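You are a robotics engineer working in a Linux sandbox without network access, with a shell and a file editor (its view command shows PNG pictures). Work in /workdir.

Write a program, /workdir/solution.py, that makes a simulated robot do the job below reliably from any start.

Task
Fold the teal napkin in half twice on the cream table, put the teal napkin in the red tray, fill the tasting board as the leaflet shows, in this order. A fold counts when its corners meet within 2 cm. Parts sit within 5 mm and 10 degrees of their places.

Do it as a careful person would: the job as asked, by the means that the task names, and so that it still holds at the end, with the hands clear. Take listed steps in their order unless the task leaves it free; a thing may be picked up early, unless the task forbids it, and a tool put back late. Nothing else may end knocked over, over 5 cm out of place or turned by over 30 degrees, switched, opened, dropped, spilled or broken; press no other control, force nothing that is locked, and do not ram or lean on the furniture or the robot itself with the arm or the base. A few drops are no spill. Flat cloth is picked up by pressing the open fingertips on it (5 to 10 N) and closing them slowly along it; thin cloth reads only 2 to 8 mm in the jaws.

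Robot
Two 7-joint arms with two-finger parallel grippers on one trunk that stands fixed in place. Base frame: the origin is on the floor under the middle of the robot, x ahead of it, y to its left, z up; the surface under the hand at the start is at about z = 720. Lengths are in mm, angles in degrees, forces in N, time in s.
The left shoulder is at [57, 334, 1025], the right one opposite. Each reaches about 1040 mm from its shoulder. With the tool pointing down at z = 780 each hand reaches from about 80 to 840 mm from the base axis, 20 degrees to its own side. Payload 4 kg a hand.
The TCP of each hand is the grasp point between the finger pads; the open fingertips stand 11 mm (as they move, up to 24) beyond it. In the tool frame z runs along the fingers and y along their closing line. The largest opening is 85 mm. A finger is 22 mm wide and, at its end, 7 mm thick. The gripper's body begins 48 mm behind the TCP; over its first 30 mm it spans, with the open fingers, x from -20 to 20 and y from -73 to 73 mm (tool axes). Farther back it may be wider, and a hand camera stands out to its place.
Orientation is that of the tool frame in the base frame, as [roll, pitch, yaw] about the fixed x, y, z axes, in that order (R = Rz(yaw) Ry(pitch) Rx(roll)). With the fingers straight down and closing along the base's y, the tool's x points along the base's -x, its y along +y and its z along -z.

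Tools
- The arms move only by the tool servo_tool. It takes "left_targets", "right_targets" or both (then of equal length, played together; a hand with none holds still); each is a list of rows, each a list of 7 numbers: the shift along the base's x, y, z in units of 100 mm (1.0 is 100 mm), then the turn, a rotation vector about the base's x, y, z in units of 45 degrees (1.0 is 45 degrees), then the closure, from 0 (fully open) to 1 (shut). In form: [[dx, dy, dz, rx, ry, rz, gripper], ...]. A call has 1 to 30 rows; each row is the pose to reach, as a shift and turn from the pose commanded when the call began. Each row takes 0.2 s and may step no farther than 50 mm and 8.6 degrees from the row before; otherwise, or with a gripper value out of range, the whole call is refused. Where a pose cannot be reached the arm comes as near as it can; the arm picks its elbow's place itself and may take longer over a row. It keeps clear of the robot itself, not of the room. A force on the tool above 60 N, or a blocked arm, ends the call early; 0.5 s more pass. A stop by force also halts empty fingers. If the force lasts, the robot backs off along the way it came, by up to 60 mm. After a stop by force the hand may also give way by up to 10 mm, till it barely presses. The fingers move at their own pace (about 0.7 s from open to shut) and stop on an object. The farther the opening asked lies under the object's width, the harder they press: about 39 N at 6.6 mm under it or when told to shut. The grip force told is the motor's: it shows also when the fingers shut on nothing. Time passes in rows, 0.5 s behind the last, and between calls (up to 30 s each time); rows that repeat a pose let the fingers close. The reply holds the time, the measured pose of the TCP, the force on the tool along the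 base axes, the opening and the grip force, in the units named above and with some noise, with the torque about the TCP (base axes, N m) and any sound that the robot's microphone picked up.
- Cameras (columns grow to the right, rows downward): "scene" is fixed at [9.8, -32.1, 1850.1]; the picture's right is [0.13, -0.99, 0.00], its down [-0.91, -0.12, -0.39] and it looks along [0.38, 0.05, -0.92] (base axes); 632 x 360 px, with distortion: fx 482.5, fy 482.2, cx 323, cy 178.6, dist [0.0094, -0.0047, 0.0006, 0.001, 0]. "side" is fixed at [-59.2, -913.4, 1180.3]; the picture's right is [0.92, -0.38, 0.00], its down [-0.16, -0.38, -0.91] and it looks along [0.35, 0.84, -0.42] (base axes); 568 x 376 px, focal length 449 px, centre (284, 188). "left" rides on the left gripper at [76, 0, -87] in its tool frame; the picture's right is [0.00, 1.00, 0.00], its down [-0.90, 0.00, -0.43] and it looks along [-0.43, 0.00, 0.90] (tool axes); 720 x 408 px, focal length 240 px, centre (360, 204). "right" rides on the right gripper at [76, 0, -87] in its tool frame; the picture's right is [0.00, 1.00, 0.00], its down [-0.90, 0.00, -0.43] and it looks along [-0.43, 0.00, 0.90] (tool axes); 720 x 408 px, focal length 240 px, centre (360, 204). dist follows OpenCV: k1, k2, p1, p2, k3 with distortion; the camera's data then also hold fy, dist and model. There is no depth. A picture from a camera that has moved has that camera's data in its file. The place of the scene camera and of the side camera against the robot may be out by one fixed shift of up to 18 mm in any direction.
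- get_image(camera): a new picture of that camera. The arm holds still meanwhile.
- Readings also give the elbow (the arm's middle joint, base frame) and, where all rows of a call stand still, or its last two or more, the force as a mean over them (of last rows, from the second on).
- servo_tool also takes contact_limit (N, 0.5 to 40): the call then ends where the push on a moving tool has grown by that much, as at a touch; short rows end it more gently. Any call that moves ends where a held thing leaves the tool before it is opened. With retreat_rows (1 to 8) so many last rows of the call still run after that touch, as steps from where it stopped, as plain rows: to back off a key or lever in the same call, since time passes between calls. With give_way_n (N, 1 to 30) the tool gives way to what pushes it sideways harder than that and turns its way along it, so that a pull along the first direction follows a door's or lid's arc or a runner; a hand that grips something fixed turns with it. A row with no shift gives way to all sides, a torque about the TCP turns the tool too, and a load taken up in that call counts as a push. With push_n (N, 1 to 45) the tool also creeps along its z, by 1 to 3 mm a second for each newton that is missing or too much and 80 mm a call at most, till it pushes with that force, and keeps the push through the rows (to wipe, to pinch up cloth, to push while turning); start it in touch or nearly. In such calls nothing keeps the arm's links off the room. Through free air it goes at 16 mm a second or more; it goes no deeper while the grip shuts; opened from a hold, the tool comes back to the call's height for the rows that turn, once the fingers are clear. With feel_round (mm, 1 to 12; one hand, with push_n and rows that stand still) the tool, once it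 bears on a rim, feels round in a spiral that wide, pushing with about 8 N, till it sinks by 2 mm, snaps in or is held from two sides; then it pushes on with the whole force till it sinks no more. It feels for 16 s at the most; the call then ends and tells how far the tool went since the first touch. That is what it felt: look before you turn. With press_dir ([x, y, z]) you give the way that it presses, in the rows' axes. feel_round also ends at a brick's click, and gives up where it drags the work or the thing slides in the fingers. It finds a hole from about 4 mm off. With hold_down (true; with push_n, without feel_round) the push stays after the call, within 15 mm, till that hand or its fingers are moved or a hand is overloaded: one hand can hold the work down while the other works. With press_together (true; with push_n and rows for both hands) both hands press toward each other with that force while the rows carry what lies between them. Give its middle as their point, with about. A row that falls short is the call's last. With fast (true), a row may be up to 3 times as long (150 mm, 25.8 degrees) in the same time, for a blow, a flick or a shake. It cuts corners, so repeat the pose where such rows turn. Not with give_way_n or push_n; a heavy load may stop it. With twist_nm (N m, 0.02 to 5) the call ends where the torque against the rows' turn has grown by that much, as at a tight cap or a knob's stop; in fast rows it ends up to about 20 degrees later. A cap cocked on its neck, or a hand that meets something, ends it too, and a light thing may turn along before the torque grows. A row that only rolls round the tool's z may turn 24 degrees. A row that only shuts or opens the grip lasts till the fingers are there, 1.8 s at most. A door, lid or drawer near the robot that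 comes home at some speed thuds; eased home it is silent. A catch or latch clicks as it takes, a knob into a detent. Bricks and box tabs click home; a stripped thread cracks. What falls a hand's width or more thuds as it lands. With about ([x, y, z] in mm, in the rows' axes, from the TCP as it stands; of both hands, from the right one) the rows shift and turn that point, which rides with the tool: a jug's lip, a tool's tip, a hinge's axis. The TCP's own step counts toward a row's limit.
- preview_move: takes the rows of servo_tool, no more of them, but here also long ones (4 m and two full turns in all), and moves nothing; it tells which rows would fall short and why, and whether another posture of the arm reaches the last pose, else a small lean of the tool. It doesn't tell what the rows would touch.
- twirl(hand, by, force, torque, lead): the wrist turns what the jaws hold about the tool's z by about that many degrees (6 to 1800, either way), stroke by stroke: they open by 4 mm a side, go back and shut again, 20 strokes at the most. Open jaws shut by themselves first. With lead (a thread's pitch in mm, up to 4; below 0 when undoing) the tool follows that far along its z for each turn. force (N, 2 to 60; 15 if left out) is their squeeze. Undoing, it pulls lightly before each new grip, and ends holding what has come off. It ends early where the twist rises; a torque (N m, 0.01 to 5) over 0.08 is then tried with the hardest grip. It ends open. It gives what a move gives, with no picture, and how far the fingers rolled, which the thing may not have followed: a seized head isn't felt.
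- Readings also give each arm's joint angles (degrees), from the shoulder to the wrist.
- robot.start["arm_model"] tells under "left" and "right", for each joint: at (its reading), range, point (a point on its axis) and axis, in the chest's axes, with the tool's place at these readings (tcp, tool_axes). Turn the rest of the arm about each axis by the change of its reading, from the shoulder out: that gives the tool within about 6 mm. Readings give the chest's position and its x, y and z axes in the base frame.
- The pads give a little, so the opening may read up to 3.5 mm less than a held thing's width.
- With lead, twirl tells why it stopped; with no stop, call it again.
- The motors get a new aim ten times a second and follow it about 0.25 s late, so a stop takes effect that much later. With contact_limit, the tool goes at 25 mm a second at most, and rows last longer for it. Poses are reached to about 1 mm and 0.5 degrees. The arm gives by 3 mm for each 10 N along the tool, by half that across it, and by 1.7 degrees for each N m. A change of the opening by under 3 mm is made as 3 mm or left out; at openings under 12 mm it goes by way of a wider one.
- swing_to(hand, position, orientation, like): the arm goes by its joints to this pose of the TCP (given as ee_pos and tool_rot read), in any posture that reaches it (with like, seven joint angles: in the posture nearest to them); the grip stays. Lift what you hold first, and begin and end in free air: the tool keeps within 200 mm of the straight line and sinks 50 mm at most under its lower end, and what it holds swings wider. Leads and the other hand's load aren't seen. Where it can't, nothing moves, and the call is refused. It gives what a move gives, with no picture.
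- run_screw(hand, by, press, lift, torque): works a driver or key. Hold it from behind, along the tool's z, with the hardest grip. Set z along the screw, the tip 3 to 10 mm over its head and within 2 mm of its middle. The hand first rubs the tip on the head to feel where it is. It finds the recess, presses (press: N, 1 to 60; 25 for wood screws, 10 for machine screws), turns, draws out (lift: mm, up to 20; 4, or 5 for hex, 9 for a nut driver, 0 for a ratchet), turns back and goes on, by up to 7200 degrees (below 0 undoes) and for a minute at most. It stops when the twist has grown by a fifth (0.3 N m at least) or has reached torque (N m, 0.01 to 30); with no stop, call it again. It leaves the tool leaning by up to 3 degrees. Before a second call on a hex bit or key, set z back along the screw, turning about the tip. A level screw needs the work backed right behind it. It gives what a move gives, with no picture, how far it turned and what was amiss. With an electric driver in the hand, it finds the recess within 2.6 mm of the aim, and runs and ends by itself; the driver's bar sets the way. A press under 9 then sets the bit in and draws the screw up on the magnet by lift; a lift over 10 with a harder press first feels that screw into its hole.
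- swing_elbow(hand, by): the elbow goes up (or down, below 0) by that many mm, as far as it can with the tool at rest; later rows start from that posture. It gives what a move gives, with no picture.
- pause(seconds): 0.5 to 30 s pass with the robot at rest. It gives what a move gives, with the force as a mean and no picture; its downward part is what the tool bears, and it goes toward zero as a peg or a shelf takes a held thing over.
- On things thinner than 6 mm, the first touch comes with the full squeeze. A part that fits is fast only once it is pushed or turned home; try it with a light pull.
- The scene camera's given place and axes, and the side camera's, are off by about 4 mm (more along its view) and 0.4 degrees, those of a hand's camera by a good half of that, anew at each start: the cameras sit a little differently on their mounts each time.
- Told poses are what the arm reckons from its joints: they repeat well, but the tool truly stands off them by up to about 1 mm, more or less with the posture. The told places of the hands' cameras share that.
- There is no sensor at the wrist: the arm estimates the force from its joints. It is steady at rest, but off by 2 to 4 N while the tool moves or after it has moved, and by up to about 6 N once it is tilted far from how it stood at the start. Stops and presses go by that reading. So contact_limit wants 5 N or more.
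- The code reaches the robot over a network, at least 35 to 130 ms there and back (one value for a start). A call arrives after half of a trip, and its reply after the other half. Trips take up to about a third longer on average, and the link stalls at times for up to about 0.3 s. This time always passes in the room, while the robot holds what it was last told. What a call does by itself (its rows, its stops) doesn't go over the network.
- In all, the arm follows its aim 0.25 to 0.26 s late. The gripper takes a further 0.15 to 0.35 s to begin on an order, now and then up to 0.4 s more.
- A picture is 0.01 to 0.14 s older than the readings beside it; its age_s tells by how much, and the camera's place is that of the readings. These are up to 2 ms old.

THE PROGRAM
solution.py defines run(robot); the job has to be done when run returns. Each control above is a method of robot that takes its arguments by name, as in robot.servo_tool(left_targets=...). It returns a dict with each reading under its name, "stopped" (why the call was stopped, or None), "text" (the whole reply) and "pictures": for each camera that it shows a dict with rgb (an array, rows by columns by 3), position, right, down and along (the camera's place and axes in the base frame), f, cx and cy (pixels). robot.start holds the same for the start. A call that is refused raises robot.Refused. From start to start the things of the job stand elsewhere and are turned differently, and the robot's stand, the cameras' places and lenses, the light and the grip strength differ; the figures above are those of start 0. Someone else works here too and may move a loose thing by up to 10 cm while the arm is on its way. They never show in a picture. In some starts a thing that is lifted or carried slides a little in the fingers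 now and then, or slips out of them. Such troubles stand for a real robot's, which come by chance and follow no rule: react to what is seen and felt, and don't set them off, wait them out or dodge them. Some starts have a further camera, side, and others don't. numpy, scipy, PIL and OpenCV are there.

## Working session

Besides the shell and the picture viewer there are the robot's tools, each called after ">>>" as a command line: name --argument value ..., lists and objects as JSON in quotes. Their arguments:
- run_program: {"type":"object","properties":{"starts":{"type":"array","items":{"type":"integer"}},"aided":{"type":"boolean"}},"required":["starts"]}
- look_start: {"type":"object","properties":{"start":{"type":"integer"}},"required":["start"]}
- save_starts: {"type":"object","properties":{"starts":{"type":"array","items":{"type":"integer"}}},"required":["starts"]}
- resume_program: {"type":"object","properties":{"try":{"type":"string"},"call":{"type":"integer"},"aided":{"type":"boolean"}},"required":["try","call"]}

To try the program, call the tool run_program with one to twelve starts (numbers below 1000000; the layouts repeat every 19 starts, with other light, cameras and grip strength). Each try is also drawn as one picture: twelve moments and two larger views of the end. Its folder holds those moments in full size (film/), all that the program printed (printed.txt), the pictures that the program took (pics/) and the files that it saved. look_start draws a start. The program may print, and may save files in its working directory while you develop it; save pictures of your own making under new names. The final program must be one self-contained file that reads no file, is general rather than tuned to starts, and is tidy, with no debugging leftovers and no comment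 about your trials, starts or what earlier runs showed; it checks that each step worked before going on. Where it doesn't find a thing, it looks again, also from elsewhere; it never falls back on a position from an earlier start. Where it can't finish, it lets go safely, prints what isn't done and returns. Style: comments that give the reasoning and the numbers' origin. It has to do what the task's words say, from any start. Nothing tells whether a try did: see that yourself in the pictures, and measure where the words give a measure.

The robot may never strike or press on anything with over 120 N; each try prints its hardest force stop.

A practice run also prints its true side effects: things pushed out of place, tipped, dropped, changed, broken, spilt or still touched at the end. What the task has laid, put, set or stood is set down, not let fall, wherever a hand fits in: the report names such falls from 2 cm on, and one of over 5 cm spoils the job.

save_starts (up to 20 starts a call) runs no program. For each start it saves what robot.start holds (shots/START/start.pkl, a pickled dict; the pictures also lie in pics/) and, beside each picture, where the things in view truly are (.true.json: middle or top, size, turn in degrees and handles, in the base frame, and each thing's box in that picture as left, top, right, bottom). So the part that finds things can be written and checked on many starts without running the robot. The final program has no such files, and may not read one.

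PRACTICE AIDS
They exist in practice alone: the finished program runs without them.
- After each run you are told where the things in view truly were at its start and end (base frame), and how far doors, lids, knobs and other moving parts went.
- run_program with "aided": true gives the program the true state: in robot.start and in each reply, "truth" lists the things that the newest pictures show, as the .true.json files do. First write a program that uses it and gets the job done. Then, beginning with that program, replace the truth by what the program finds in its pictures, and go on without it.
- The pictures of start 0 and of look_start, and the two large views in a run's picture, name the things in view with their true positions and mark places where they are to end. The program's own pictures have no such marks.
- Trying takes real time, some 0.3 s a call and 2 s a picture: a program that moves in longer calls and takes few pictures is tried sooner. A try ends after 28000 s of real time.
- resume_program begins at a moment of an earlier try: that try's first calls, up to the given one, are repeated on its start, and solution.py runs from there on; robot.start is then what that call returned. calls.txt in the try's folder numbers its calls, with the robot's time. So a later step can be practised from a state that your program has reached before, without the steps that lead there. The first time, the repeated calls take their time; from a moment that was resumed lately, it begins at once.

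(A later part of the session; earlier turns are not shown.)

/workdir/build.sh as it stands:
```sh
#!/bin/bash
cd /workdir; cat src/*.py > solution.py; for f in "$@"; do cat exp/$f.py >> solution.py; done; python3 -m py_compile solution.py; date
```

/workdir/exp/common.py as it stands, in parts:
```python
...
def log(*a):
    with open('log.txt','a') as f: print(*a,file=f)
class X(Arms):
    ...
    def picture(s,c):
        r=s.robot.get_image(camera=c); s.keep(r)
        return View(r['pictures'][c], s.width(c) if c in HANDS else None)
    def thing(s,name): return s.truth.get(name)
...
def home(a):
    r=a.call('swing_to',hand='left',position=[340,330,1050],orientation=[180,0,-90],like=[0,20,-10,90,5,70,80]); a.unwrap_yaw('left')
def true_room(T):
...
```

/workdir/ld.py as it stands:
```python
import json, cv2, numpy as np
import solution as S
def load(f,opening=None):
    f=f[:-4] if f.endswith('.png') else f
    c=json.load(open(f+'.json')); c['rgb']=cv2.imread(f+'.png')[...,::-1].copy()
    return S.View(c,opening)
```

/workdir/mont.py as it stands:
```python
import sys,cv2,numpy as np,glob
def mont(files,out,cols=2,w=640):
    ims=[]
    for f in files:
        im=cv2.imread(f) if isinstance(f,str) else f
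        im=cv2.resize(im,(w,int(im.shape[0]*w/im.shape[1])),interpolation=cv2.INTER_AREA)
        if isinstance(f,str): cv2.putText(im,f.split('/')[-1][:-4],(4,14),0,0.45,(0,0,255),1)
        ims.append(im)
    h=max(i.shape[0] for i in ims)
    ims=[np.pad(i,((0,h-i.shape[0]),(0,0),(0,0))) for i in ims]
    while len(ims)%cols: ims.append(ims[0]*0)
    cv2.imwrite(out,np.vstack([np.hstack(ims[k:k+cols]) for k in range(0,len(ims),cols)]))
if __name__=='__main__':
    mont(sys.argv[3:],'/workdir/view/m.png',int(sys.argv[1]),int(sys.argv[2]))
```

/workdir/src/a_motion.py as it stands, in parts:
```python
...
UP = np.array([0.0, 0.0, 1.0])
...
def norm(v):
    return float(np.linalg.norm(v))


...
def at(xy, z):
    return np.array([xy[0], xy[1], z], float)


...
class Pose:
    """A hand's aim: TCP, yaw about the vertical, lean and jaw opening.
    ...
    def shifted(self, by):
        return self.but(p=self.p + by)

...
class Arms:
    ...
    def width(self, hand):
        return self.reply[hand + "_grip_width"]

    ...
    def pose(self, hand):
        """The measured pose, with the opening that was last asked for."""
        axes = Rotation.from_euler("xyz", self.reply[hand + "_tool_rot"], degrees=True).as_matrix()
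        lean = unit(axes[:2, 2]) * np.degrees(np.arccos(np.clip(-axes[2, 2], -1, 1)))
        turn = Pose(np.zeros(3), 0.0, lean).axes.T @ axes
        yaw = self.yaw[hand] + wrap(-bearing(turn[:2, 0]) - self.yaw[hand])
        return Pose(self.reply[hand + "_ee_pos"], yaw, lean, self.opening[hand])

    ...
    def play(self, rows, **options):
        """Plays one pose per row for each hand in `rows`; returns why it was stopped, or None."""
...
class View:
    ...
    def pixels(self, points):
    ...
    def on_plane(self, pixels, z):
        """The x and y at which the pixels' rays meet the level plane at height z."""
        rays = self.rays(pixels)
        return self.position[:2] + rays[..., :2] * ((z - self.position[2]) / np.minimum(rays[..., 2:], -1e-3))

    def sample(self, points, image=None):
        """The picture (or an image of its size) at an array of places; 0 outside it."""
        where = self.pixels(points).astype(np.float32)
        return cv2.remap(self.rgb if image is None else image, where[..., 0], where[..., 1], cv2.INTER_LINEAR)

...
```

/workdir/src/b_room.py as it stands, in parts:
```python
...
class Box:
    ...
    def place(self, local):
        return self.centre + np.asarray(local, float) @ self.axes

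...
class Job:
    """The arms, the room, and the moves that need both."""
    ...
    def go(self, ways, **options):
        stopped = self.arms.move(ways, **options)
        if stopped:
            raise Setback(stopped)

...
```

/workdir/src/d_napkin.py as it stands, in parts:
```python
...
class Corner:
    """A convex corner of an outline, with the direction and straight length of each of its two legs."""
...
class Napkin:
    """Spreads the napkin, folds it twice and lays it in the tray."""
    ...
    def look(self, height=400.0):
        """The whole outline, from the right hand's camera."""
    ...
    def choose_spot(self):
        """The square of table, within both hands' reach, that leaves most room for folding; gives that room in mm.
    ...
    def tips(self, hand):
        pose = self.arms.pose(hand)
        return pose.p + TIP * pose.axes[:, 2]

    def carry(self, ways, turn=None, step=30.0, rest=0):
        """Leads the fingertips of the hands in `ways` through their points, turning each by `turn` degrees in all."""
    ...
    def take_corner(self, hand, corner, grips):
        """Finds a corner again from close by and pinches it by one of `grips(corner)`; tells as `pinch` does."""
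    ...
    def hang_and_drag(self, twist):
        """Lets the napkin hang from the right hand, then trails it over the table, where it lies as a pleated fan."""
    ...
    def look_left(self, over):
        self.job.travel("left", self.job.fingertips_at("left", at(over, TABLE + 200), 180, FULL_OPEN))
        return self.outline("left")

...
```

>>> run_program --starts '[14,12,6,16,18,2,1,7,10,15]' --aided true

```text
start 14: the program ran to its end; ended at 139 s after 57 calls; force stops 0; side effects: none; picture: runs/011_start14/film.png
truly, at the start (base frame, mm): teal napkin middle [423.0, -102.0, 739.0], its own corners [[463.0, -1.0, 722.0], [467.0, -107.0, 721.0], [434.0, -214.0, 721.0], [340.0, -65.0, 721.0]], 23% lying open; cream table top [505.0, -100.0, 720.0], turned -90.0 degrees; red tray top [465.0, -477.0, 724.0], turned -106.0 degrees; vanilla taster middle [472.0, 372.0, 750.0], turned -89.0 degrees; wafer roll middle [551.0, 352.0, 762.0], turned -92.0 degrees; gelato spoon middle [547.0, 232.0, 771.0], turned -92.0 degrees; strawberry taster middle [467.0, 100.0, 750.0], turned -32.0 degrees; wafer roll middle [550.0, 312.0, 762.0], turned -92.0 degrees; gelato spoon middle [546.0, 192.0, 771.0], turned -92.0 degrees; chocolate taster middle [441.0, 265.0, 750.0], turned 2.0 degrees; wafer roll middle [549.0, 272.0, 762.0], turned -92.0 degrees; gelato spoon middle [545.0, 152.0, 771.0], turned -92.0 degrees; table number middle [544.0, 112.0, 771.0], turned -92.0 degrees; garnish rack middle [547.0, 232.0, 734.0], turned -92.0 degrees; tasting leaflet middle [694.0, 302.0, 853.0], turned -90.0 degrees; tasting board middle [330.0, 225.0, 730.0], turned -90.0 degrees
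truly, at the end (base frame, mm): teal napkin middle [579.0, -168.0, 728.0], its own corners [[595.0, -393.0, 721.0], [508.0, -136.0, 726.0], [666.0, -81.0, 735.0], [496.0, -121.0, 721.0]], 31% lying open; cream table top [505.0, -100.0, 720.0], turned -90.0 degrees; red tray top [467.0, -477.0, 724.0], turned -107.0 degrees; vanilla taster middle [472.0, 372.0, 750.0], turned -89.0 degrees; wafer roll middle [551.0, 352.0, 762.0], turned -92.0 degrees; gelato spoon middle [547.0, 232.0, 771.0], turned -92.0 degrees; strawberry taster middle [467.0, 100.0, 750.0], turned -32.0 degrees; wafer roll middle [550.0, 312.0, 762.0], turned -92.0 degrees; gelato spoon middle [546.0, 192.0, 771.0], turned -92.0 degrees; chocolate taster middle [441.0, 265.0, 750.0], turned 2.0 degrees; wafer roll middle [549.0, 272.0, 762.0], turned -92.0 degrees; gelato spoon middle [545.0, 152.0, 771.0], turned -92.0 degrees; table number middle [544.0, 112.0, 771.0], turned -92.0 degrees; tasting board middle [330.0, 225.0, 730.0], turned -90.0 degrees; garnish rack middle [547.0, 232.0, 734.0], turned -92.0 degrees; tasting leaflet middle [694.0, 302.0, 853.0], turned -90.0 degrees
GIVEUP the arm fell short of its aim

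start 12: the program ran to its end; ended at 252 s after 100 calls; force stops 0; side effects: none; picture: runs/011_start12/film.png
truly, at the start (base frame, mm): teal napkin middle [441.0, 6.0, 739.0], its own corners [[462.0, 109.0, 721.0], [499.0, 0.0, 721.0], [499.0, -73.0, 721.0], [361.0, -4.0, 721.0]], 22% lying open; cream table top [505.0, 0.0, 720.0], turned -90.0 degrees; red tray top [534.0, -298.0, 724.0], turned -87.0 degrees; vanilla taster middle [425.0, 345.0, 750.0], turned -78.0 degrees; wafer roll middle [534.0, 416.0, 762.0], turned -85.0 degrees; gelato spoon middle [544.0, 296.0, 771.0], turned -85.0 degrees; strawberry taster middle [442.0, 241.0, 750.0], turned 10.0 degrees; wafer roll middle [538.0, 376.0, 762.0], turned -85.0 degrees; gelato spoon middle [547.0, 256.0, 771.0], turned -85.0 degrees; chocolate taster middle [433.0, 520.0, 750.0], turned -49.0 degrees; wafer roll middle [541.0, 336.0, 762.0], turned -85.0 degrees; gelato spoon middle [550.0, 216.0, 771.0], turned -85.0 degrees; table number middle [553.0, 176.0, 771.0], turned -85.0 degrees; tasting leaflet middle [694.0, 423.0, 853.0], turned -90.0 degrees; garnish rack middle [544.0, 296.0, 734.0], turned -85.0 degrees; tasting board middle [330.0, 325.0, 730.0], turned -90.0 degrees
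truly, at the end (base frame, mm): teal napkin middle [321.0, -55.0, 723.0], its own corners [[249.0, -204.0, 728.0], [268.0, -207.0, 727.0], [282.0, 102.0, 726.0], [272.0, 101.0, 721.0]], 46% lying open; cream table top [505.0, 0.0, 720.0], turned -90.0 degrees; red tray top [534.0, -298.0, 724.0], turned -87.0 degrees; vanilla taster middle [425.0, 345.0, 750.0], turned -78.0 degrees; wafer roll middle [534.0, 416.0, 762.0], turned -85.0 degrees; gelato spoon middle [544.0, 296.0, 771.0], turned -85.0 degrees; strawberry taster middle [442.0, 241.0, 750.0], turned 10.0 degrees; wafer roll middle [538.0, 376.0, 762.0], turned -85.0 degrees; gelato spoon middle [547.0, 256.0, 771.0], turned -85.0 degrees; chocolate taster middle [433.0, 520.0, 750.0], turned -49.0 degrees; wafer roll middle [541.0, 336.0, 762.0], turned -85.0 degrees; gelato spoon middle [550.0, 216.0, 771.0], turned -85.0 degrees; table number middle [553.0, 176.0, 771.0], turned -85.0 degrees; tasting board middle [330.0, 325.0, 730.0], turned -90.0 degrees; garnish rack middle [544.0, 296.0, 734.0], turned -85.0 degrees; tasting leaflet middle [694.0, 423.0, 853.0], turned -90.0 degrees

start 6: the program ran to its end; ended at 268 s after 98 calls; force stops 0; side effects: none; picture: runs/011_start6/film.png
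truly, at the start (base frame, mm): teal napkin middle [512.0, -33.0, 739.0], its own corners [[510.0, 83.0, 721.0], [570.0, -5.0, 721.0], [580.0, -88.0, 737.0], [467.0, -85.0, 721.0]], 23% lying open; cream table top [555.0, 0.0, 720.0], turned -90.0 degrees; red tray top [622.0, -353.0, 724.0], turned -94.0 degrees; vanilla taster middle [476.0, 358.0, 750.0], turned 22.0 degrees; wafer roll middle [582.0, 487.0, 762.0], turned -84.0 degrees; gelato spoon middle [595.0, 368.0, 771.0], turned -84.0 degrees; strawberry taster middle [643.0, 97.0, 750.0], turned -72.0 degrees; wafer roll middle [586.0, 447.0, 762.0], turned -84.0 degrees; gelato spoon middle [599.0, 328.0, 771.0], turned -84.0 degrees; chocolate taster middle [529.0, 142.0, 750.0], turned -161.0 degrees; wafer roll middle [590.0, 408.0, 762.0], turned -84.0 degrees; gelato spoon middle [603.0, 288.0, 771.0], turned -84.0 degrees; table number middle [608.0, 248.0, 771.0], turned -84.0 degrees; garnish rack middle [595.0, 368.0, 734.0], turned -84.0 degrees; tasting board middle [380.0, 325.0, 730.0], turned -90.0 degrees; tasting leaflet middle [748.0, 409.0, 853.0], turned -90.0 degrees
truly, at the end (base frame, mm): teal napkin middle [418.0, -324.0, 726.0], its own corners [[458.0, -119.0, 721.0], [418.0, -301.0, 720.0], [427.0, -422.0, 739.0], [356.0, -363.0, 734.0]], 34% lying open; cream table top [555.0, 0.0, 720.0], turned -90.0 degrees; red tray top [542.0, -415.0, 725.0], turned 1.0 degrees; vanilla taster middle [476.0, 358.0, 750.0], turned 22.0 degrees; wafer roll middle [582.0, 487.0, 762.0], turned -84.0 degrees; gelato spoon middle [595.0, 368.0, 771.0], turned -84.0 degrees; strawberry taster middle [643.0, 97.0, 750.0], turned -72.0 degrees; wafer roll middle [586.0, 447.0, 762.0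], turned -84.0 degrees; gelato spoon middle [599.0, 328.0, 771.0], turned -84.0 degrees; chocolate taster middle [529.0, 142.0, 750.0], turned -161.0 degrees; wafer roll middle [590.0, 408.0, 762.0], turned -84.0 degrees; gelato spoon middle [603.0, 288.0, 771.0], turned -84.0 degrees; table number middle [608.0, 248.0, 771.0], turned -84.0 degrees; tasting board middle [380.0, 325.0, 730.0], turned -90.0 degrees; garnish rack middle [595.0, 368.0, 734.0], turned -84.0 degrees
GIVEUP the napkin would not lie flat

start 16: the program ran to its end; ended at 110 s after 47 calls; force stops 0; side effects: none; picture: runs/011_start16/film.png
truly, at the start (base frame, mm): teal napkin middle [537.0, -74.0, 740.0], its own corners [[588.0, 44.0, 721.0], [589.0, -83.0, 721.0], [589.0, -176.0, 721.0], [446.0, -34.0, 726.0]], 25% lying open; cream table top [605.0, -100.0, 720.0], turned -90.0 degrees; red tray top [628.0, -392.0, 724.0], turned -68.0 degrees; vanilla taster middle [529.0, 180.0, 750.0], turned -154.0 degrees; wafer roll middle [645.0, 320.0, 762.0], turned -92.0 degrees; gelato spoon middle [640.0, 200.0, 771.0], turned -92.0 degrees; strawberry taster middle [468.0, 424.0, 750.0], turned -81.0 degrees; wafer roll middle [643.0, 280.0, 762.0], turned -92.0 degrees; gelato spoon middle [639.0, 160.0, 771.0], turned -92.0 degrees; chocolate taster middle [554.0, 290.0, 750.0], turned 44.0 degrees; wafer roll middle [642.0, 240.0, 762.0], turned -92.0 degrees; gelato spoon middle [637.0, 120.0, 771.0], turned -92.0 degrees; table number middle [636.0, 80.0, 771.0], turned -92.0 degrees; tasting board middle [430.0, 225.0, 730.0], turned -90.0 degrees; garnish rack middle [640.0, 200.0, 734.0], turned -92.0 degrees; tasting leaflet middle [793.0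, 311.0, 853.0], turned -92.0 degrees
truly, at the end (base frame, mm): teal napkin middle [510.0, -145.0, 724.0], its own corners [[660.0, -35.0, 734.0], [442.0, -38.0, 721.0], [345.0, -278.0, 727.0], [573.0, -289.0, 741.0]], 74% lying open; cream table top [605.0, -100.0, 720.0], turned -90.0 degrees; red tray top [628.0, -392.0, 724.0], turned -68.0 degrees; vanilla taster middle [529.0, 180.0, 750.0], turned -154.0 degrees; wafer roll middle [645.0, 320.0, 762.0], turned -92.0 degrees; gelato spoon middle [640.0, 200.0, 771.0], turned -92.0 degrees; strawberry taster middle [468.0, 424.0, 750.0], turned -81.0 degrees; wafer roll middle [643.0, 280.0, 762.0], turned -92.0 degrees; gelato spoon middle [639.0, 160.0, 771.0], turned -92.0 degrees; chocolate taster middle [554.0, 290.0, 750.0], turned 44.0 degrees; wafer roll middle [642.0, 240.0, 762.0], turned -92.0 degrees; gelato spoon middle [637.0, 120.0, 771.0], turned -92.0 degrees; table number middle [636.0, 80.0, 771.0], turned -92.0 degrees; tasting board middle [430.0, 225.0, 730.0], turned -90.0 degrees
GIVEUP the arm fell short of its aim

start 18: the program ran to its end; ended at 269 s after 101 calls; force stops 0; side effects: none; picture: runs/011_start18/film.png
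truly, at the start (base frame, mm): teal napkin middle [452.0, -34.0, 738.0], its own corners [[484.0, 67.0, 721.0], [494.0, -44.0, 721.0], [479.0, -130.0, 721.0], [398.0, -29.0, 721.0]], 23% lying open; cream table top [555.0, -50.0, 720.0], turned -90.0 degrees; red tray top [596.0, -350.0, 724.0], turned -66.0 degrees; vanilla taster middle [418.0, 81.0, 750.0], turned 39.0 degrees; wafer roll middle [586.0, 377.0, 762.0], turned -90.0 degrees; gelato spoon middle [586.0, 257.0, 771.0], turned -90.0 degrees; strawberry taster middle [518.0, 446.0, 750.0], turned 93.0 degrees; wafer roll middle [586.0, 337.0, 762.0], turned -90.0 degrees; gelato spoon middle [585.0, 217.0, 771.0], turned -90.0 degrees; chocolate taster middle [504.0, 366.0, 750.0], turned 1.0 degrees; wafer roll middle [586.0, 297.0, 762.0], turned -90.0 degrees; gelato spoon middle [585.0, 177.0, 771.0], turned -90.0 degrees; table number middle [585.0, 137.0, 771.0], turned -90.0 degrees; tasting board middle [380.0, 275.0, 730.0], turned -90.0 degrees; garnish rack middle [586.0, 257.0, 734.0], turned -90.0 degrees; red tray middle [596.0, -350.0, 730.0], turned -66.0 degrees
truly, at the end (base frame, mm): teal napkin middle [377.0, -332.0, 728.0], its own corners [[393.0, -435.0, 751.0], [364.0, -330.0, 721.0], [304.0, -138.0, 729.0], [320.0, -330.0, 721.0]], 33% lying open; cream table top [555.0, -50.0, 720.0], turned -90.0 degrees; red tray top [596.0, -350.0, 724.0], turned -66.0 degrees; vanilla taster middle [418.0, 81.0, 750.0], turned 39.0 degrees; wafer roll middle [586.0, 377.0, 762.0], turned -90.0 degrees; gelato spoon middle [586.0, 257.0, 771.0], turned -90.0 degrees; strawberry taster middle [518.0, 446.0, 750.0], turned 93.0 degrees; wafer roll middle [586.0, 337.0, 762.0], turned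 -90.0 degrees; gelato spoon middle [585.0, 217.0, 771.0], turned -90.0 degrees; chocolate taster middle [504.0, 366.0, 750.0], turned 1.0 degrees; wafer roll middle [586.0, 297.0, 762.0], turned -90.0 degrees; gelato spoon middle [585.0, 177.0, 771.0], turned -90.0 degrees; table number middle [585.0, 137.0, 771.0], turned -90.0 degrees; tasting board middle [380.0, 275.0, 730.0], turned -90.0 degrees; garnish rack middle [586.0, 257.0, 734.0], turned -90.0 degrees
GIVEUP the napkin would not lie flat

start 2: the program ran to its end; ended at 267 s after 101 calls; force stops 0; side effects: none; picture: runs/011_start2/film.png
truly, at the start (base frame, mm): teal napkin middle [542.0, -59.0, 744.0], its own corners [[565.0, 52.0, 721.0], [595.0, -68.0, 721.0], [599.0, -140.0, 721.0], [452.0, -46.0, 721.0]], 22% lying open; cream table top [655.0, -50.0, 720.0], turned -90.0 degrees; red tray top [677.0, -361.0, 724.0], turned -80.0 degrees; vanilla taster middle [579.0, 274.0, 750.0], turned -81.0 degrees; wafer roll middle [697.0, 405.0, 762.0], turned -91.0 degrees; gelato spoon middle [695.0, 285.0, 771.0], turned -91.0 degrees; strawberry taster middle [594.0, 84.0, 750.0], turned -123.0 degrees; wafer roll middle [697.0, 365.0, 762.0], turned -91.0 degrees; gelato spoon middle [694.0, 245.0, 771.0], turned -91.0 degrees; chocolate taster middle [579.0, 384.0, 750.0], turned -68.0 degrees; wafer roll middle [696.0, 325.0, 762.0], turned -91.0 degrees; gelato spoon middle [693.0, 205.0, 771.0], turned -91.0 degrees; table number middle [693.0, 165.0, 771.0], turned -91.0 degrees
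truly, at the end (base frame, mm): teal napkin middle [610.0, -157.0, 731.0], its own corners [[552.0, 23.0, 723.0], [473.0, -256.0, 721.0], [691.0, -290.0, 777.0], [566.0, -87.0, 741.0]], 46% lying open; cream table top [655.0, -50.0, 720.0], turned -90.0 degrees; red tray top [677.0, -361.0, 724.0], turned -80.0 degrees; vanilla taster middle [579.0, 274.0, 750.0], turned -81.0 degrees; wafer roll middle [697.0, 405.0, 762.0], turned -91.0 degrees; gelato spoon middle [695.0, 285.0, 771.0], turned -91.0 degrees; strawberry taster middle [594.0, 84.0, 750.0], turned -123.0 degrees; wafer roll middle [697.0, 365.0, 762.0], turned -91.0 degrees; gelato spoon middle [694.0, 245.0, 771.0], turned -91.0 degrees; chocolate taster middle [579.0, 384.0, 750.0], turned -68.0 degrees; wafer roll middle [696.0, 325.0, 762.0], turned -91.0 degrees; gelato spoon middle [693.0, 205.0, 771.0], turned -91.0 degrees; table number middle [693.0, 165.0, 771.0], turned -91.0 degrees; red tray middle [677.0, -361.0, 730.0], turned -80.0 degrees; garnish rack middle [695.0, 285.0, 734.0], turned -91.0 degrees; tasting board middle [480.0, 275.0, 730.0], turned -90.0 degrees
GIVEUP the napkin would not lie flat

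start 1: the program ran to its end; ended at 234 s after 93 calls; force stops 0; side effects: none; picture: runs/011_start1/film.png
truly, at the start (base frame, mm): teal napkin middle [507.0, -193.0, 739.0], its own corners [[541.0, -91.0, 721.0], [561.0, -199.0, 721.0], [555.0, -270.0, 724.0], [454.0, -186.0, 720.0]], 20% lying open; cream table top [655.0, -150.0, 720.0], turned -90.0 degrees; red tray top [736.0, -493.0, 724.0], turned -129.0 degrees; vanilla taster middle [578.0, 171.0, 750.0], turned 170.0 degrees; wafer roll middle [680.0, 295.0, 762.0], turned -90.0 degrees; gelato spoon middle [680.0, 175.0, 771.0], turned -90.0 degrees; strawberry taster middle [688.0, -39.0, 750.0], turned -178.0 degrees; wafer roll middle [680.0, 255.0, 762.0], turned -90.0 degrees; gelato spoon middle [680.0, 135.0, 771.0], turned -90.0 degrees; chocolate taster middle [565.0, -16.0, 750.0], turned -111.0 degrees; wafer roll middle [680.0, 215.0, 762.0], turned -90.0 degrees; gelato spoon middle [680.0, 95.0, 771.0], turned -90.0 degrees; table number middle [680.0, 55.0, 771.0], turned -90.0 degrees; tasting board middle [480.0, 175.0, 730.0], turned -90.0 degrees; garnish rack middle [680.0, 175.0, 734.0], turned -90.0 degrees; tasting leaflet middle [849.0, 208.0, 853.0], turned -89.0 degrees
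truly, at the end (base frame, mm): teal napkin middle [519.0, -460.0, 728.0], its own corners [[534.0, -586.0, 749.0], [494.0, -484.0, 721.0], [507.0, -283.0, 727.0], [572.0, -380.0, 730.0]], 37% lying open; cream table top [655.0, -150.0, 720.0], turned -90.0 degrees; red tray top [736.0, -493.0, 724.0], turned -129.0 degrees; vanilla taster middle [578.0, 171.0, 750.0], turned 170.0 degrees; wafer roll middle [680.0, 295.0, 762.0], turned -90.0 degrees; gelato spoon middle [680.0, 175.0, 771.0], turned -90.0 degrees; strawberry taster middle [688.0, -39.0, 750.0], turned -178.0 degrees; wafer roll middle [680.0, 255.0, 762.0], turned -90.0 degrees; gelato spoon middle [680.0, 135.0, 771.0], turned -90.0 degrees; chocolate taster middle [565.0, -16.0, 750.0], turned -111.0 degrees; wafer roll middle [680.0, 215.0, 762.0], turned -90.0 degrees; gelato spoon middle [680.0, 95.0, 771.0], turned -90.0 degrees; table number middle [680.0, 55.0, 771.0], turned -90.0 degrees; red tray middle [736.0, -493.0, 730.0], turned -129.0 degrees
GIVEUP the napkin would not lie flat

start 7: the program ran to its end; ended at 246 s after 98 calls; force stops 0; side effects: none; picture: runs/011_start7/film.png
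truly, at the start (base frame, mm): teal napkin middle [458.0, -115.0, 739.0], its own corners [[509.0, -18.0, 721.0], [508.0, -132.0, 721.0], [484.0, -206.0, 722.0], [391.0, -106.0, 721.0]], 20% lying open; cream table top [555.0, -50.0, 720.0], turned -90.0 degrees; red tray top [553.0, -381.0, 724.0], turned -125.0 degrees; vanilla taster middle [553.0, 89.0, 750.0], turned -26.0 degrees; wafer roll middle [587.0, 403.0, 762.0], turned -92.0 degrees; gelato spoon middle [583.0, 283.0, 771.0], turned -92.0 degrees; strawberry taster middle [484.0, 229.0, 750.0], turned 124.0 degrees; wafer roll middle [586.0, 363.0, 762.0], turned -92.0 degrees; gelato spoon middle [582.0, 243.0, 771.0], turned -92.0 degrees; chocolate taster middle [479.0, 314.0, 750.0], turned 39.0 degrees; wafer roll middle [584.0, 323.0, 762.0], turned -92.0 degrees; gelato spoon middle [580.0, 203.0, 771.0], turned -92.0 degrees; table number middle [579.0, 163.0, 771.0], turned -92.0 degrees; garnish rack middle [583.0, 283.0, 734.0], turned -92.0 degrees; tasting board middle [380.0, 275.0, 730.0], turned -90.0 degrees; red tray middle [553.0, -381.0, 730.0], turned -125.0 degrees
truly, at the end (base frame, mm): teal napkin middle [473.0, -136.0, 723.0], its own corners [[324.0, -298.0, 725.0], [563.0, -283.0, 740.0], [574.0, 19.0, 722.0], [331.0, 7.0, 721.0]], 85% lying open; cream table top [555.0, -50.0, 720.0], turned -90.0 degrees; red tray top [553.0, -381.0, 724.0], turned -125.0 degrees; vanilla taster middle [553.0, 89.0, 750.0], turned -26.0 degrees; wafer roll middle [587.0, 403.0, 762.0], turned -92.0 degrees; gelato spoon middle [583.0, 283.0, 771.0], turned -92.0 degrees; strawberry taster middle [484.0, 229.0, 750.0], turned 124.0 degrees; wafer roll middle [586.0, 363.0, 762.0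], turned -92.0 degrees; gelato spoon middle [582.0, 243.0, 771.0], turned -92.0 degrees; chocolate taster middle [479.0, 314.0, 750.0], turned 39.0 degrees; wafer roll middle [584.0, 323.0, 762.0], turned -92.0 degrees; gelato spoon middle [580.0, 203.0, 771.0], turned -92.0 degrees; table number middle [579.0, 163.0, 771.0], turned -92.0 degrees; tasting board middle [380.0, 275.0, 730.0], turned -90.0 degrees; garnish rack middle [583.0, 283.0, 734.0], turned -92.0 degrees
GIVEUP the napkin would not lie flat

start 10: the program ran to its end; ended at 239 s after 94 calls; force stops 0; side effects: none; picture: runs/011_start10/film.png
truly, at the start (base frame, mm): teal napkin middle [588.0, -138.0, 740.0], its own corners [[598.0, -18.0, 721.0], [652.0, -113.0, 721.0], [630.0, -250.0, 741.0], [494.0, -143.0, 721.0]], 24% lying open; cream table top [655.0, -50.0, 720.0], turned -90.0 degrees; red tray top [741.0, -284.0, 724.0], turned -93.0 degrees; vanilla taster middle [618.0, 370.0, 750.0], turned -86.0 degrees; wafer roll middle [659.0, 298.0, 762.0], turned -85.0 degrees; gelato spoon middle [669.0, 179.0, 771.0], turned -85.0 degrees; strawberry taster middle [494.0, 73.0, 750.0], turned -112.0 degrees; wafer roll middle [662.0, 259.0, 762.0], turned -85.0 degrees; gelato spoon middle [672.0, 139.0, 771.0], turned -85.0 degrees; chocolate taster middle [573.0, 85.0, 750.0], turned 101.0 degrees; wafer roll middle [666.0, 219.0, 762.0], turned -85.0 degrees; gelato spoon middle [676.0, 99.0, 771.0], turned -85.0 degrees; table number middle [679.0, 59.0, 771.0], turned -85.0 degrees; tasting board middle [480.0, 275.0, 730.0], turned -90.0 degrees; red tray middle [741.0, -284.0, 730.0], turned -93.0 degrees; garnish rack middle [669.0, 179.0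, 734.0], turned -85.0 degrees
truly, at the end (base frame, mm): teal napkin middle [552.0, -178.0, 727.0], its own corners [[403.0, -17.0, 721.0], [454.0, -251.0, 722.0], [703.0, -293.0, 742.0], [647.0, -49.0, 737.0]], 72% lying open; cream table top [655.0, -50.0, 720.0], turned -90.0 degrees; red tray top [741.0, -284.0, 724.0], turned -93.0 degrees; vanilla taster middle [618.0, 370.0, 750.0], turned -86.0 degrees; wafer roll middle [659.0, 298.0, 762.0], turned -85.0 degrees; gelato spoon middle [669.0, 179.0, 771.0], turned -85.0 degrees; strawberry taster middle [494.0, 73.0, 750.0], turned -112.0 degrees; wafer roll middle [662.0, 259.0, 762.0], turned -85.0 degrees; gelato spoon middle [672.0, 139.0, 771.0], turned -85.0 degrees; chocolate taster middle [573.0, 85.0, 750.0], turned 101.0 degrees; wafer roll middle [666.0, 219.0, 762.0], turned -85.0 degrees; gelato spoon middle [676.0, 99.0, 771.0], turned -85.0 degrees; table number middle [679.0, 59.0, 771.0], turned -85.0 degrees; tasting board middle [480.0, 275.0, 730.0], turned -90.0 degrees
GIVEUP the napkin would not lie flat

start 15: the program ran to its end; ended at 142 s after 56 calls; force stops 0; side effects: none; picture: runs/011_start15/film.png
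truly, at the start (base frame, mm): teal napkin middle [423.0, -144.0, 739.0], its own corners [[463.0, -40.0, 721.0], [467.0, -159.0, 721.0], [450.0, -233.0, 721.0], [359.0, -139.0, 721.0]], 20% lying open; cream table top [505.0, -100.0, 720.0], turned -90.0 degrees; red tray top [582.0, -417.0, 724.0], turned -107.0 degrees; vanilla taster middle [431.0, 245.0, 750.0], turned 162.0 degrees; wafer roll middle [534.0, 290.0, 762.0], turned -91.0 degrees; gelato spoon middle [532.0, 170.0, 771.0], turned -91.0 degrees; strawberry taster middle [381.0, 11.0, 750.0], turned 133.0 degrees; wafer roll middle [534.0, 250.0, 762.0], turned -91.0 degrees; gelato spoon middle [531.0, 130.0, 771.0], turned -91.0 degrees; chocolate taster middle [528.0, 411.0, 750.0], turned 159.0 degrees; wafer roll middle [533.0, 210.0, 762.0], turned -91.0 degrees; gelato spoon middle [531.0, 90.0, 771.0], turned -91.0 degrees; table number middle [530.0, 50.0, 771.0], turned -91.0 degrees; tasting leaflet middle [702.0, 297.0, 853.0], turned -90.0 degrees; garnish rack middle [532.0, 170.0, 734.0], turned -91.0 degrees; tasting board middle [330.0, 225.0, 730.0], turned -90.0 degrees
truly, at the end (base frame, mm): teal napkin middle [478.0, -224.0, 732.0], its own corners [[358.0, -332.0, 721.0], [526.0, -111.0, 721.0], [483.0, -85.0, 723.0], [497.0, -373.0, 729.0]], 38% lying open; cream table top [505.0, -100.0, 720.0], turned -90.0 degrees; red tray top [582.0, -417.0, 724.0], turned -107.0 degrees; vanilla taster middle [431.0, 245.0, 750.0], turned 162.0 degrees; wafer roll middle [534.0, 290.0, 762.0], turned -91.0 degrees; gelato spoon middle [532.0, 170.0, 771.0], turned -91.0 degrees; strawberry taster middle [381.0, 11.0, 750.0], turned 133.0 degrees; wafer roll middle [534.0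, 250.0, 762.0], turned -91.0 degrees; gelato spoon middle [531.0, 130.0, 771.0], turned -91.0 degrees; chocolate taster middle [528.0, 411.0, 750.0], turned 159.0 degrees; wafer roll middle [533.0, 210.0, 762.0], turned -91.0 degrees; gelato spoon middle [531.0, 90.0, 771.0], turned -91.0 degrees; table number middle [530.0, 50.0, 771.0], turned -91.0 degrees; tasting board middle [330.0, 225.0, 730.0], turned -90.0 degrees; garnish rack middle [532.0, 170.0, 734.0], turned -91.0 degrees; tasting leaflet middle [702.0, 297.0, 853.0], turned -90.0 degrees
GIVEUP the arm fell short of its aim
```

```bash
cd /workdir; cat > lg.sh <<'EOF'
#!/bin/bash
# compact log view: lg.sh run start [pattern]
grep -v '   sq ' runs/$1_start$2/log.txt | grep -E "${3:-.}" | sed -E 's/\.0\b//g; s/, /,/g; s/ +/ /g; s/([0-9]\.[0-9])[0-9]+/\1/g; s/ [0-9]{2}:[0-9]{2} / /' | cut -c1-${W:-170}
EOF
chmod +x lg.sh; for s in 14 12 6 16 18 2 1 7 10 15; do echo "== $s"; ./lg.sh 011 $s 'pinch|tail|SETBACK|TEXT|STOP|span|side' | sed -E 's/hems .*/hems/; s/ \[ ?-?0\. +-?0\. ?\]//' | cut -c1-140 | head -9; done
```

```text
== 14
 pinch right [496.5 -34.9 745. ] w 1.3 0 0 dt 11.7 -159
SETBACK the fingers shut on no cloth
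 pinch right [497.7 -29.7 744.9] w 0 17.6 0 dt 6.9 -156
SETBACK the fingers shut on no cloth
 pinch right [491.4 -25.8 745.1] w 1.7 20.7 0 dt 7.2 -157
 tail 402 hems
 pinch left [ 474.1 -141.1 746. ] w 3.1 6.8 0 dt 11.3 227
span 312.3
SETBACK the arm fell short of its aim
== 12
 pinch right [498.4 78.6 745.4] w 0 28.2 0 dt 7.2 -163
SETBACK the fingers shut on no cloth
 pinch right [484.4 95.9 744.9] w 1.5 34.9 0 dt 8.1 -81
 tail 349 hems
 pinch right [400.5 -47.1 745.1] w 0.7 34.7 0 dt 6.8 -196
SETBACK the fingers shut on no cloth
 pinch right [ 310.1 -397.2 743.4] w 8.5 23 3 dt 11.7 -114
 tail 425 hems
 pinch left [311.4 -14.7 745. ] w 1.5 35.3 0 dt 7.4 131
== 6
 pinch right [517.9 70.9 744.1] w 2 5.9 0 dt 11 -61
 tail 362 hems
 pinch left [ 522.3 -129.7 745.8] w 2 10.7 0 dt 11 229
span 308.5
 pinch left [ 396.7 -154.3 745.4] w 2.4 10.4 0 dt 11 131
span2 245.9
 pinch right [345.3 31. 744.3] w 2 30.2 0 dt 7.6 -5
 tail 267 hems
 pinch right [ 440.5 -436.7 745.1] w 2.8 12.1 0 dt 11.3 -211
== 16
 pinch right [ 500. -169.9 745.3] w 1.7 34.7 0 dt 8.1 -143
 pinch left [589.2 18.6 743.9] w 6 15.2 3 dt 7.4 52
side 256.8 211.0 False
STOP servo_tool stopped in row 5 (left hand): the held thing left the tool; the commanded pose is now the measured one
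SETBACK stopped in row 5 (left hand): the held thing left the tool; the commanded pose is now the measured one
 pinch right [ 419.1 -124.8 744.8] w 1.9 34.7 0 dt 7.7 -123
 pinch left [590.2 12.4 744. ] w 2.4 12.8 0 dt 11.1 40
side 259.3 220.2 False
SETBACK the arm fell short of its aim
== 18
 pinch right [487.6 51. 744.7] w 1.6 36.3 0 dt 7.2 -75
 tail 345 hems
 pinch right [ 419.2 -142.5 744.9] w 1.6 37.1 0 dt 7.2 -131
 tail 368 hems
 pinch left [ 408.1 -148.7 745.9] w 11.2 30.9 3 dt 6 126
span 306.0
 pinch right [ 538.9 -367.4 748.4] w 2.3 15.3 0 dt 11.5 -96
 tail 361 hems
 pinch left [ 331.2 -189.7 745.5] w 1.6 0 0 dt 11.9 100
== 2
 pinch right [569.5 37.7 744.5] w 2.4 2.6 0 dt 12.7 -96
 tail 334 hems
 pinch right [ 552.4 -157. 744.9] w 1.6 28.2 0 dt 7.2 -127
 tail 225 hems
 pinch right [ 512. -252. 744.6] w 2.4 7.1 0 dt 13.7 -53
 tail 334 hems
 pinch right [ 500.9 -146.3 744.2] w 3.1 8.6 0 dt 10.8 -98
 tail 290 hems
 pinch right [ 476.7 -477.7 744.9] w 7.6 17.2 3 dt 6.6 -96
== 1
 pinch right [ 543.1 -105.8 744.2] w 2 11.4 0 dt 11.4 -78
 tail 312 hems
 pinch right [ 513.8 -613.8 745.5] w 5.2 9.4 3 dt 7.2 -243
SETBACK the napkin's corner is no longer where it was
 pinch right [ 522.5 -616.1 745.7] w 5.2 11.3 3 dt 7 -233
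SETBACK the napkin's corner is no longer where it was
 pinch right [ 526.5 -624.2 745.4] w 3.5 35.9 0 dt 10.5 -235
SETBACK the napkin's corner is no longer where it was
 pinch right [ 533. -319.9 744.7] w 2.8 14.9 0 dt 11.6 -81
== 7
 pinch right [507.3 -35.1 744.6] w 2.5 10.4 0 dt 12 -89
 tail 295 hems
 pinch left [ 341.1 -176.7 745.4] w 1.4 34.6 0 dt 7.1 120
span2 260.6
 pinch right [ 386.5 -195.5 744.5] w 2.2 5.4 0 dt 11.5 -107
SETBACK the napkin's corner is no longer where it was
 pinch right [ 382.4 -204.5 744.7] w 1.4 34.9 0 dt 8.2 -111
 pinch left [494.3 27.1 744.8] w 8.6 22.4 3 dt 7.8 45
side 293.9 259.1 False
== 10
 pinch right [605.4 -33.9 744.4] w 2 37.8 0 dt 7.6 -64
 tail 334 hems
 pinch right [ 478.9 -188.9 745.2] w 4.3 10 3 dt 8.5 -114
 tail 351 hems
 pinch right [ 548. -170.2 744.4] w 2.6 11.4 0 dt 11.8 -88
 tail 291 hems
 pinch right [ 488.2 -231.6 744.7] w 1.7 37.8 0 dt 10.3 -214
 tail 388 hems
 pinch left [ 435.9 -174.6 745. ] w 2 38.1 0 dt 7.5 234
== 15
 pinch right [463. -56.6 744.6] w 2.2 7.8 0 dt 11.6 -87
 tail 361 hems
 pinch left [ 381.5 -266. 745. ] w 1.4 26.8 0 dt 6.8 126
span 275.8
 pinch right [ 315.9 -322.3 744.9] w 2.2 9.6 0 dt 11.2 -109
 pinch left [ 474.5 -126.6 745.7] w 2.9 8.4 0 dt 11.1 31
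side 292.3 253.8 False
SETBACK the arm fell short of its aim
```

```bash
cd /workdir; for s in 12 18 2 1 10 7 6 15 14; do echo -n "$s "; ./lg.sh 011 $s ' fan ' | head -1; done; python3 - <<'EOF'
from ld import *
import glob
from mont import mont
import re
ims=[]
for s in (12,18,2,1,10,7,6,15,14):
    f=sorted(glob.glob(f'runs/011_start{s}/pics/*_left.png'))[2]
    v=load(f,85)
    L=[l for l in open(f'runs/011_start{s}/log.txt') if ' fan ' in l][0]
    own=np.array(eval(L[L.index('NAP')+4:])[0],float)
    c0=(own[0]+own[2])[:2]/2
    g=np.moveaxis(np.mgrid[130:-130:-0.8,240:-240:-0.8],0,-1)+c0
    im=v.sample(np.dstack([g,np.full(g.shape[:2],721)]))[...,::-1].copy()
    im=np.clip(im*1.25,0,255).astype(np.uint8)
    P=lambda p:(int((240-(p[1]-c0[1]))/.8),int((130-(p[0]-c0[0]))/.8))
    for i,p in enumerate(own):
        q=v.on_plane(v.pixels(p),721); cv2.circle(im,P(q),4,(0,0,255)); cv2.putText(im,str(i),P(q),0,0.6,(0,0,255),1)
    cv2.putText(im,str(s),(3,20),0,0.6,(0,0,0),2)
    ims.append(im)
mont(ims,'view/m.png',3,600)
EOF
```

```text
12 64.8 fan NAP ([[328,-340,781],[319,-169,721],[388,-25,721],[300,-191,721]],0.3,781)
18 37.8 fan NAP ([[380,-435,780],[432,-294,723],[406,-114,724],[348,-291,721]],0.3,780)
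2 46.9 fan NAP ([[481,-441,782],[446,-252,729],[545,-133,723],[431,-249,738]],0.2,785)
1 38.2 fan NAP ([[530,-568,776],[603,-402,721],[514,-288,723],[480,-416,726]],0.3,793)
10 35.5 fan NAP ([[488,-472,778],[482,-357,721],[468,-166,723],[543,-282,731]],0.3,785)
7 48.2 fan NAP ([[395,-417,784],[435,-354,743],[330,-171,721],[437,-270,721]],0.3,785)
6 47.4 fan NAP ([[420,-406,779],[372,-204,721],[465,-66,722],[392,-240,721]],0.4,779)
15 39.3 fan NAP ([[346,-522,780],[269,-379,732],[425,-197,723],[308,-377,721]],0.3,780)
14 79.6 fan NAP ([[450,-452,737],[356,-239,721],[434,-59,721],[471,-276,722]],0.3,780)
```

View /workdir/view/m.png

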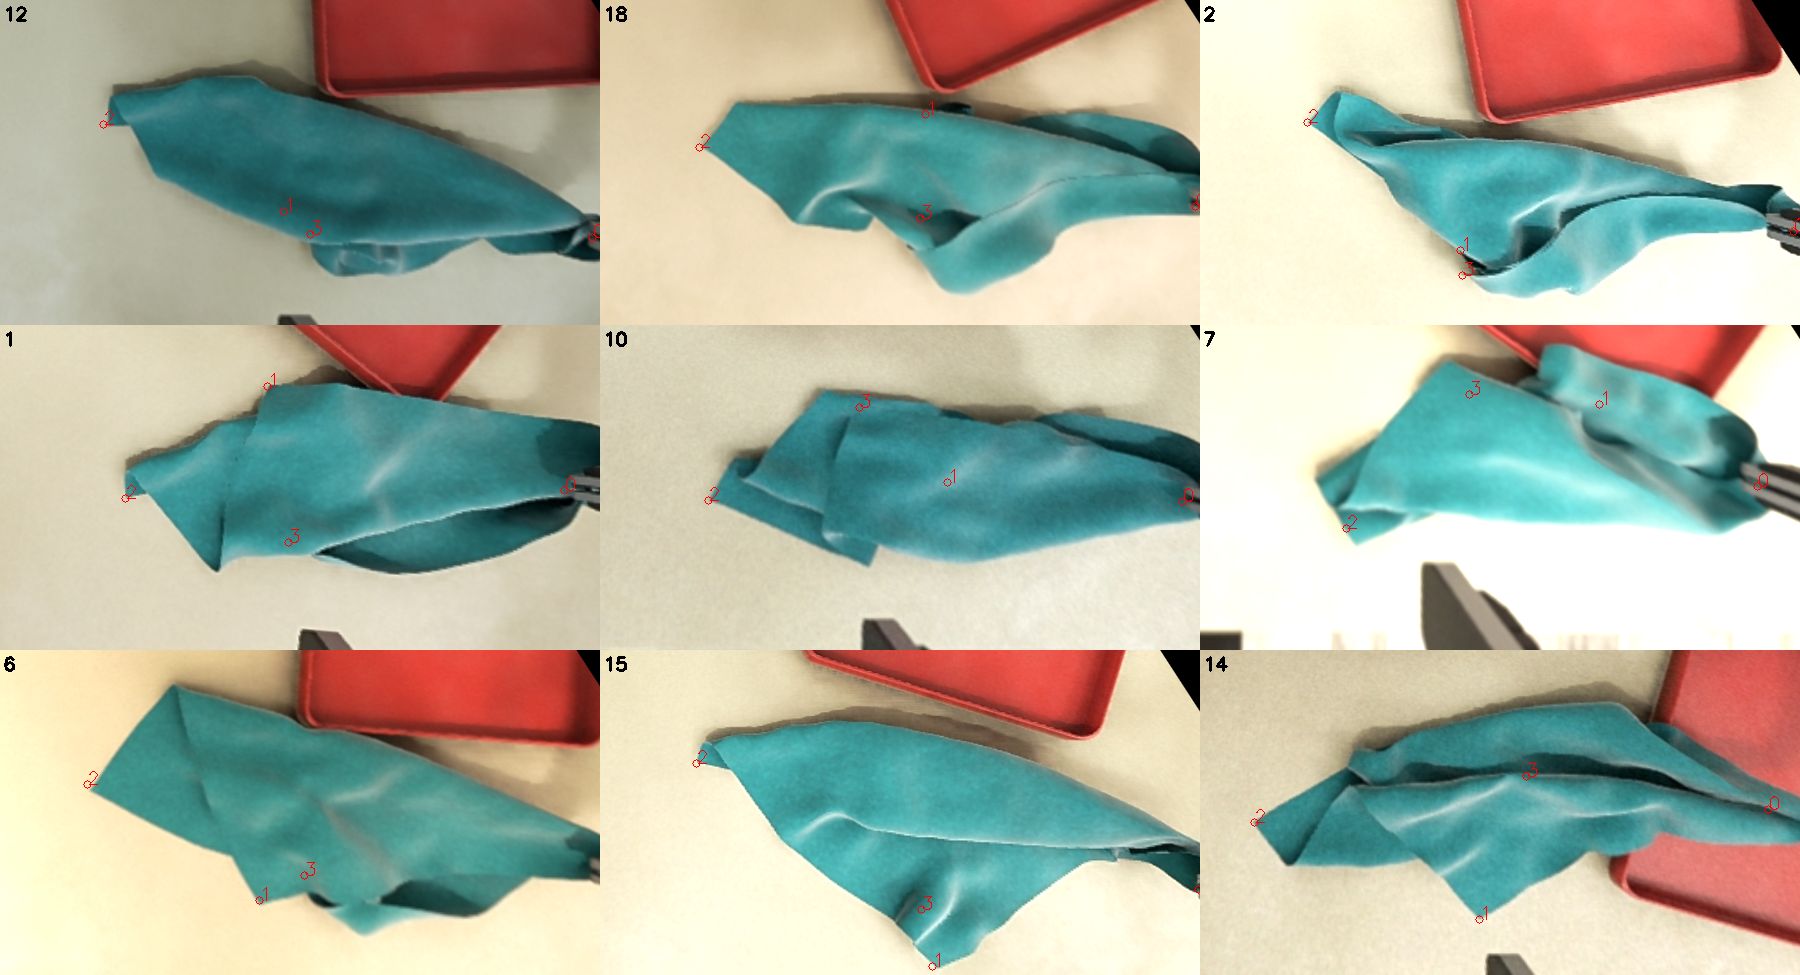

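```bash
cd /workdir; cat > exp/e6.py <<'EOF'
def run(robot):
    a=X(robot); home(a); a.picture('left'); room=true_room(a.truth); job=Job(a,room); n=Napkin(job)
    n.centre=np.array(a.thing('teal napkin')['centre'][:2]); n.choose_spot()
    outline=n.look()
    best = max(outline.corners, key=lambda c: min(min(c.lengths), 35) - max(abs(c.angle - 75), 15) + norm(c.p - outline.centre))
    n.take_corner('right',best,Corner.tip_grips)
    def d(tag,pic=True):
        if pic: a.picture('left')
        o=np.array(a.thing('teal napkin')['own_corners']); log(tag,np.linalg.norm(o[1:]-o[0],axis=1).round(),'drop',(o[0,2]-o[1:,2]).round(),'w',a.width('right'),a.reply['clock'],time.strftime('%M:%S'))
    here=n.tips('right'); top=at(n.spot.place([-30,40]),1190)
    n.carry({'right':[at(here,840),at(here,1000),at(here,1150),top]},rest=3)
    job.go({'left':Pose([top[0]-20,top[1]+330,1040],90,(0,-50))})
    d('hang')
    p=a.pose('right')
    a.play({'right':[p.shifted(z*UP) for z in (70,-50,70,-50,70,-50,70,-50,0,0,0,0)]},fast=True); d('vert')
    a.play({'right':[p.shifted([x,0,0]) for x in (60,-60,60,-60,60,-60,60,-60,0,0,0,0,0,0)]},fast=True); d('horiz')
    a.play({'right':[p.shifted(z*UP) for z in (70,70,-70,-70,70,70,-70,-70,70,70,-70,-70,0,0,0,0)]},fast=True); d('vert slow')
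    a.play({'right':[p.shifted([x,0,0]) for x in (70,70,-70,-70,70,70,-70,-70,70,70,-70,-70,0,0,0,0,0,0,0,0)]},fast=True); d('horiz slow')
    job.go({'left':Pose([340,330,1050],90)})
    n.centre=top[:2]; n.hang_and_drag(-90); n.look_left(n.spot.place([-10,30])); d('fan',False)
EOF
./build.sh common e6
```

```text
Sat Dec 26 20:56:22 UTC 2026
```

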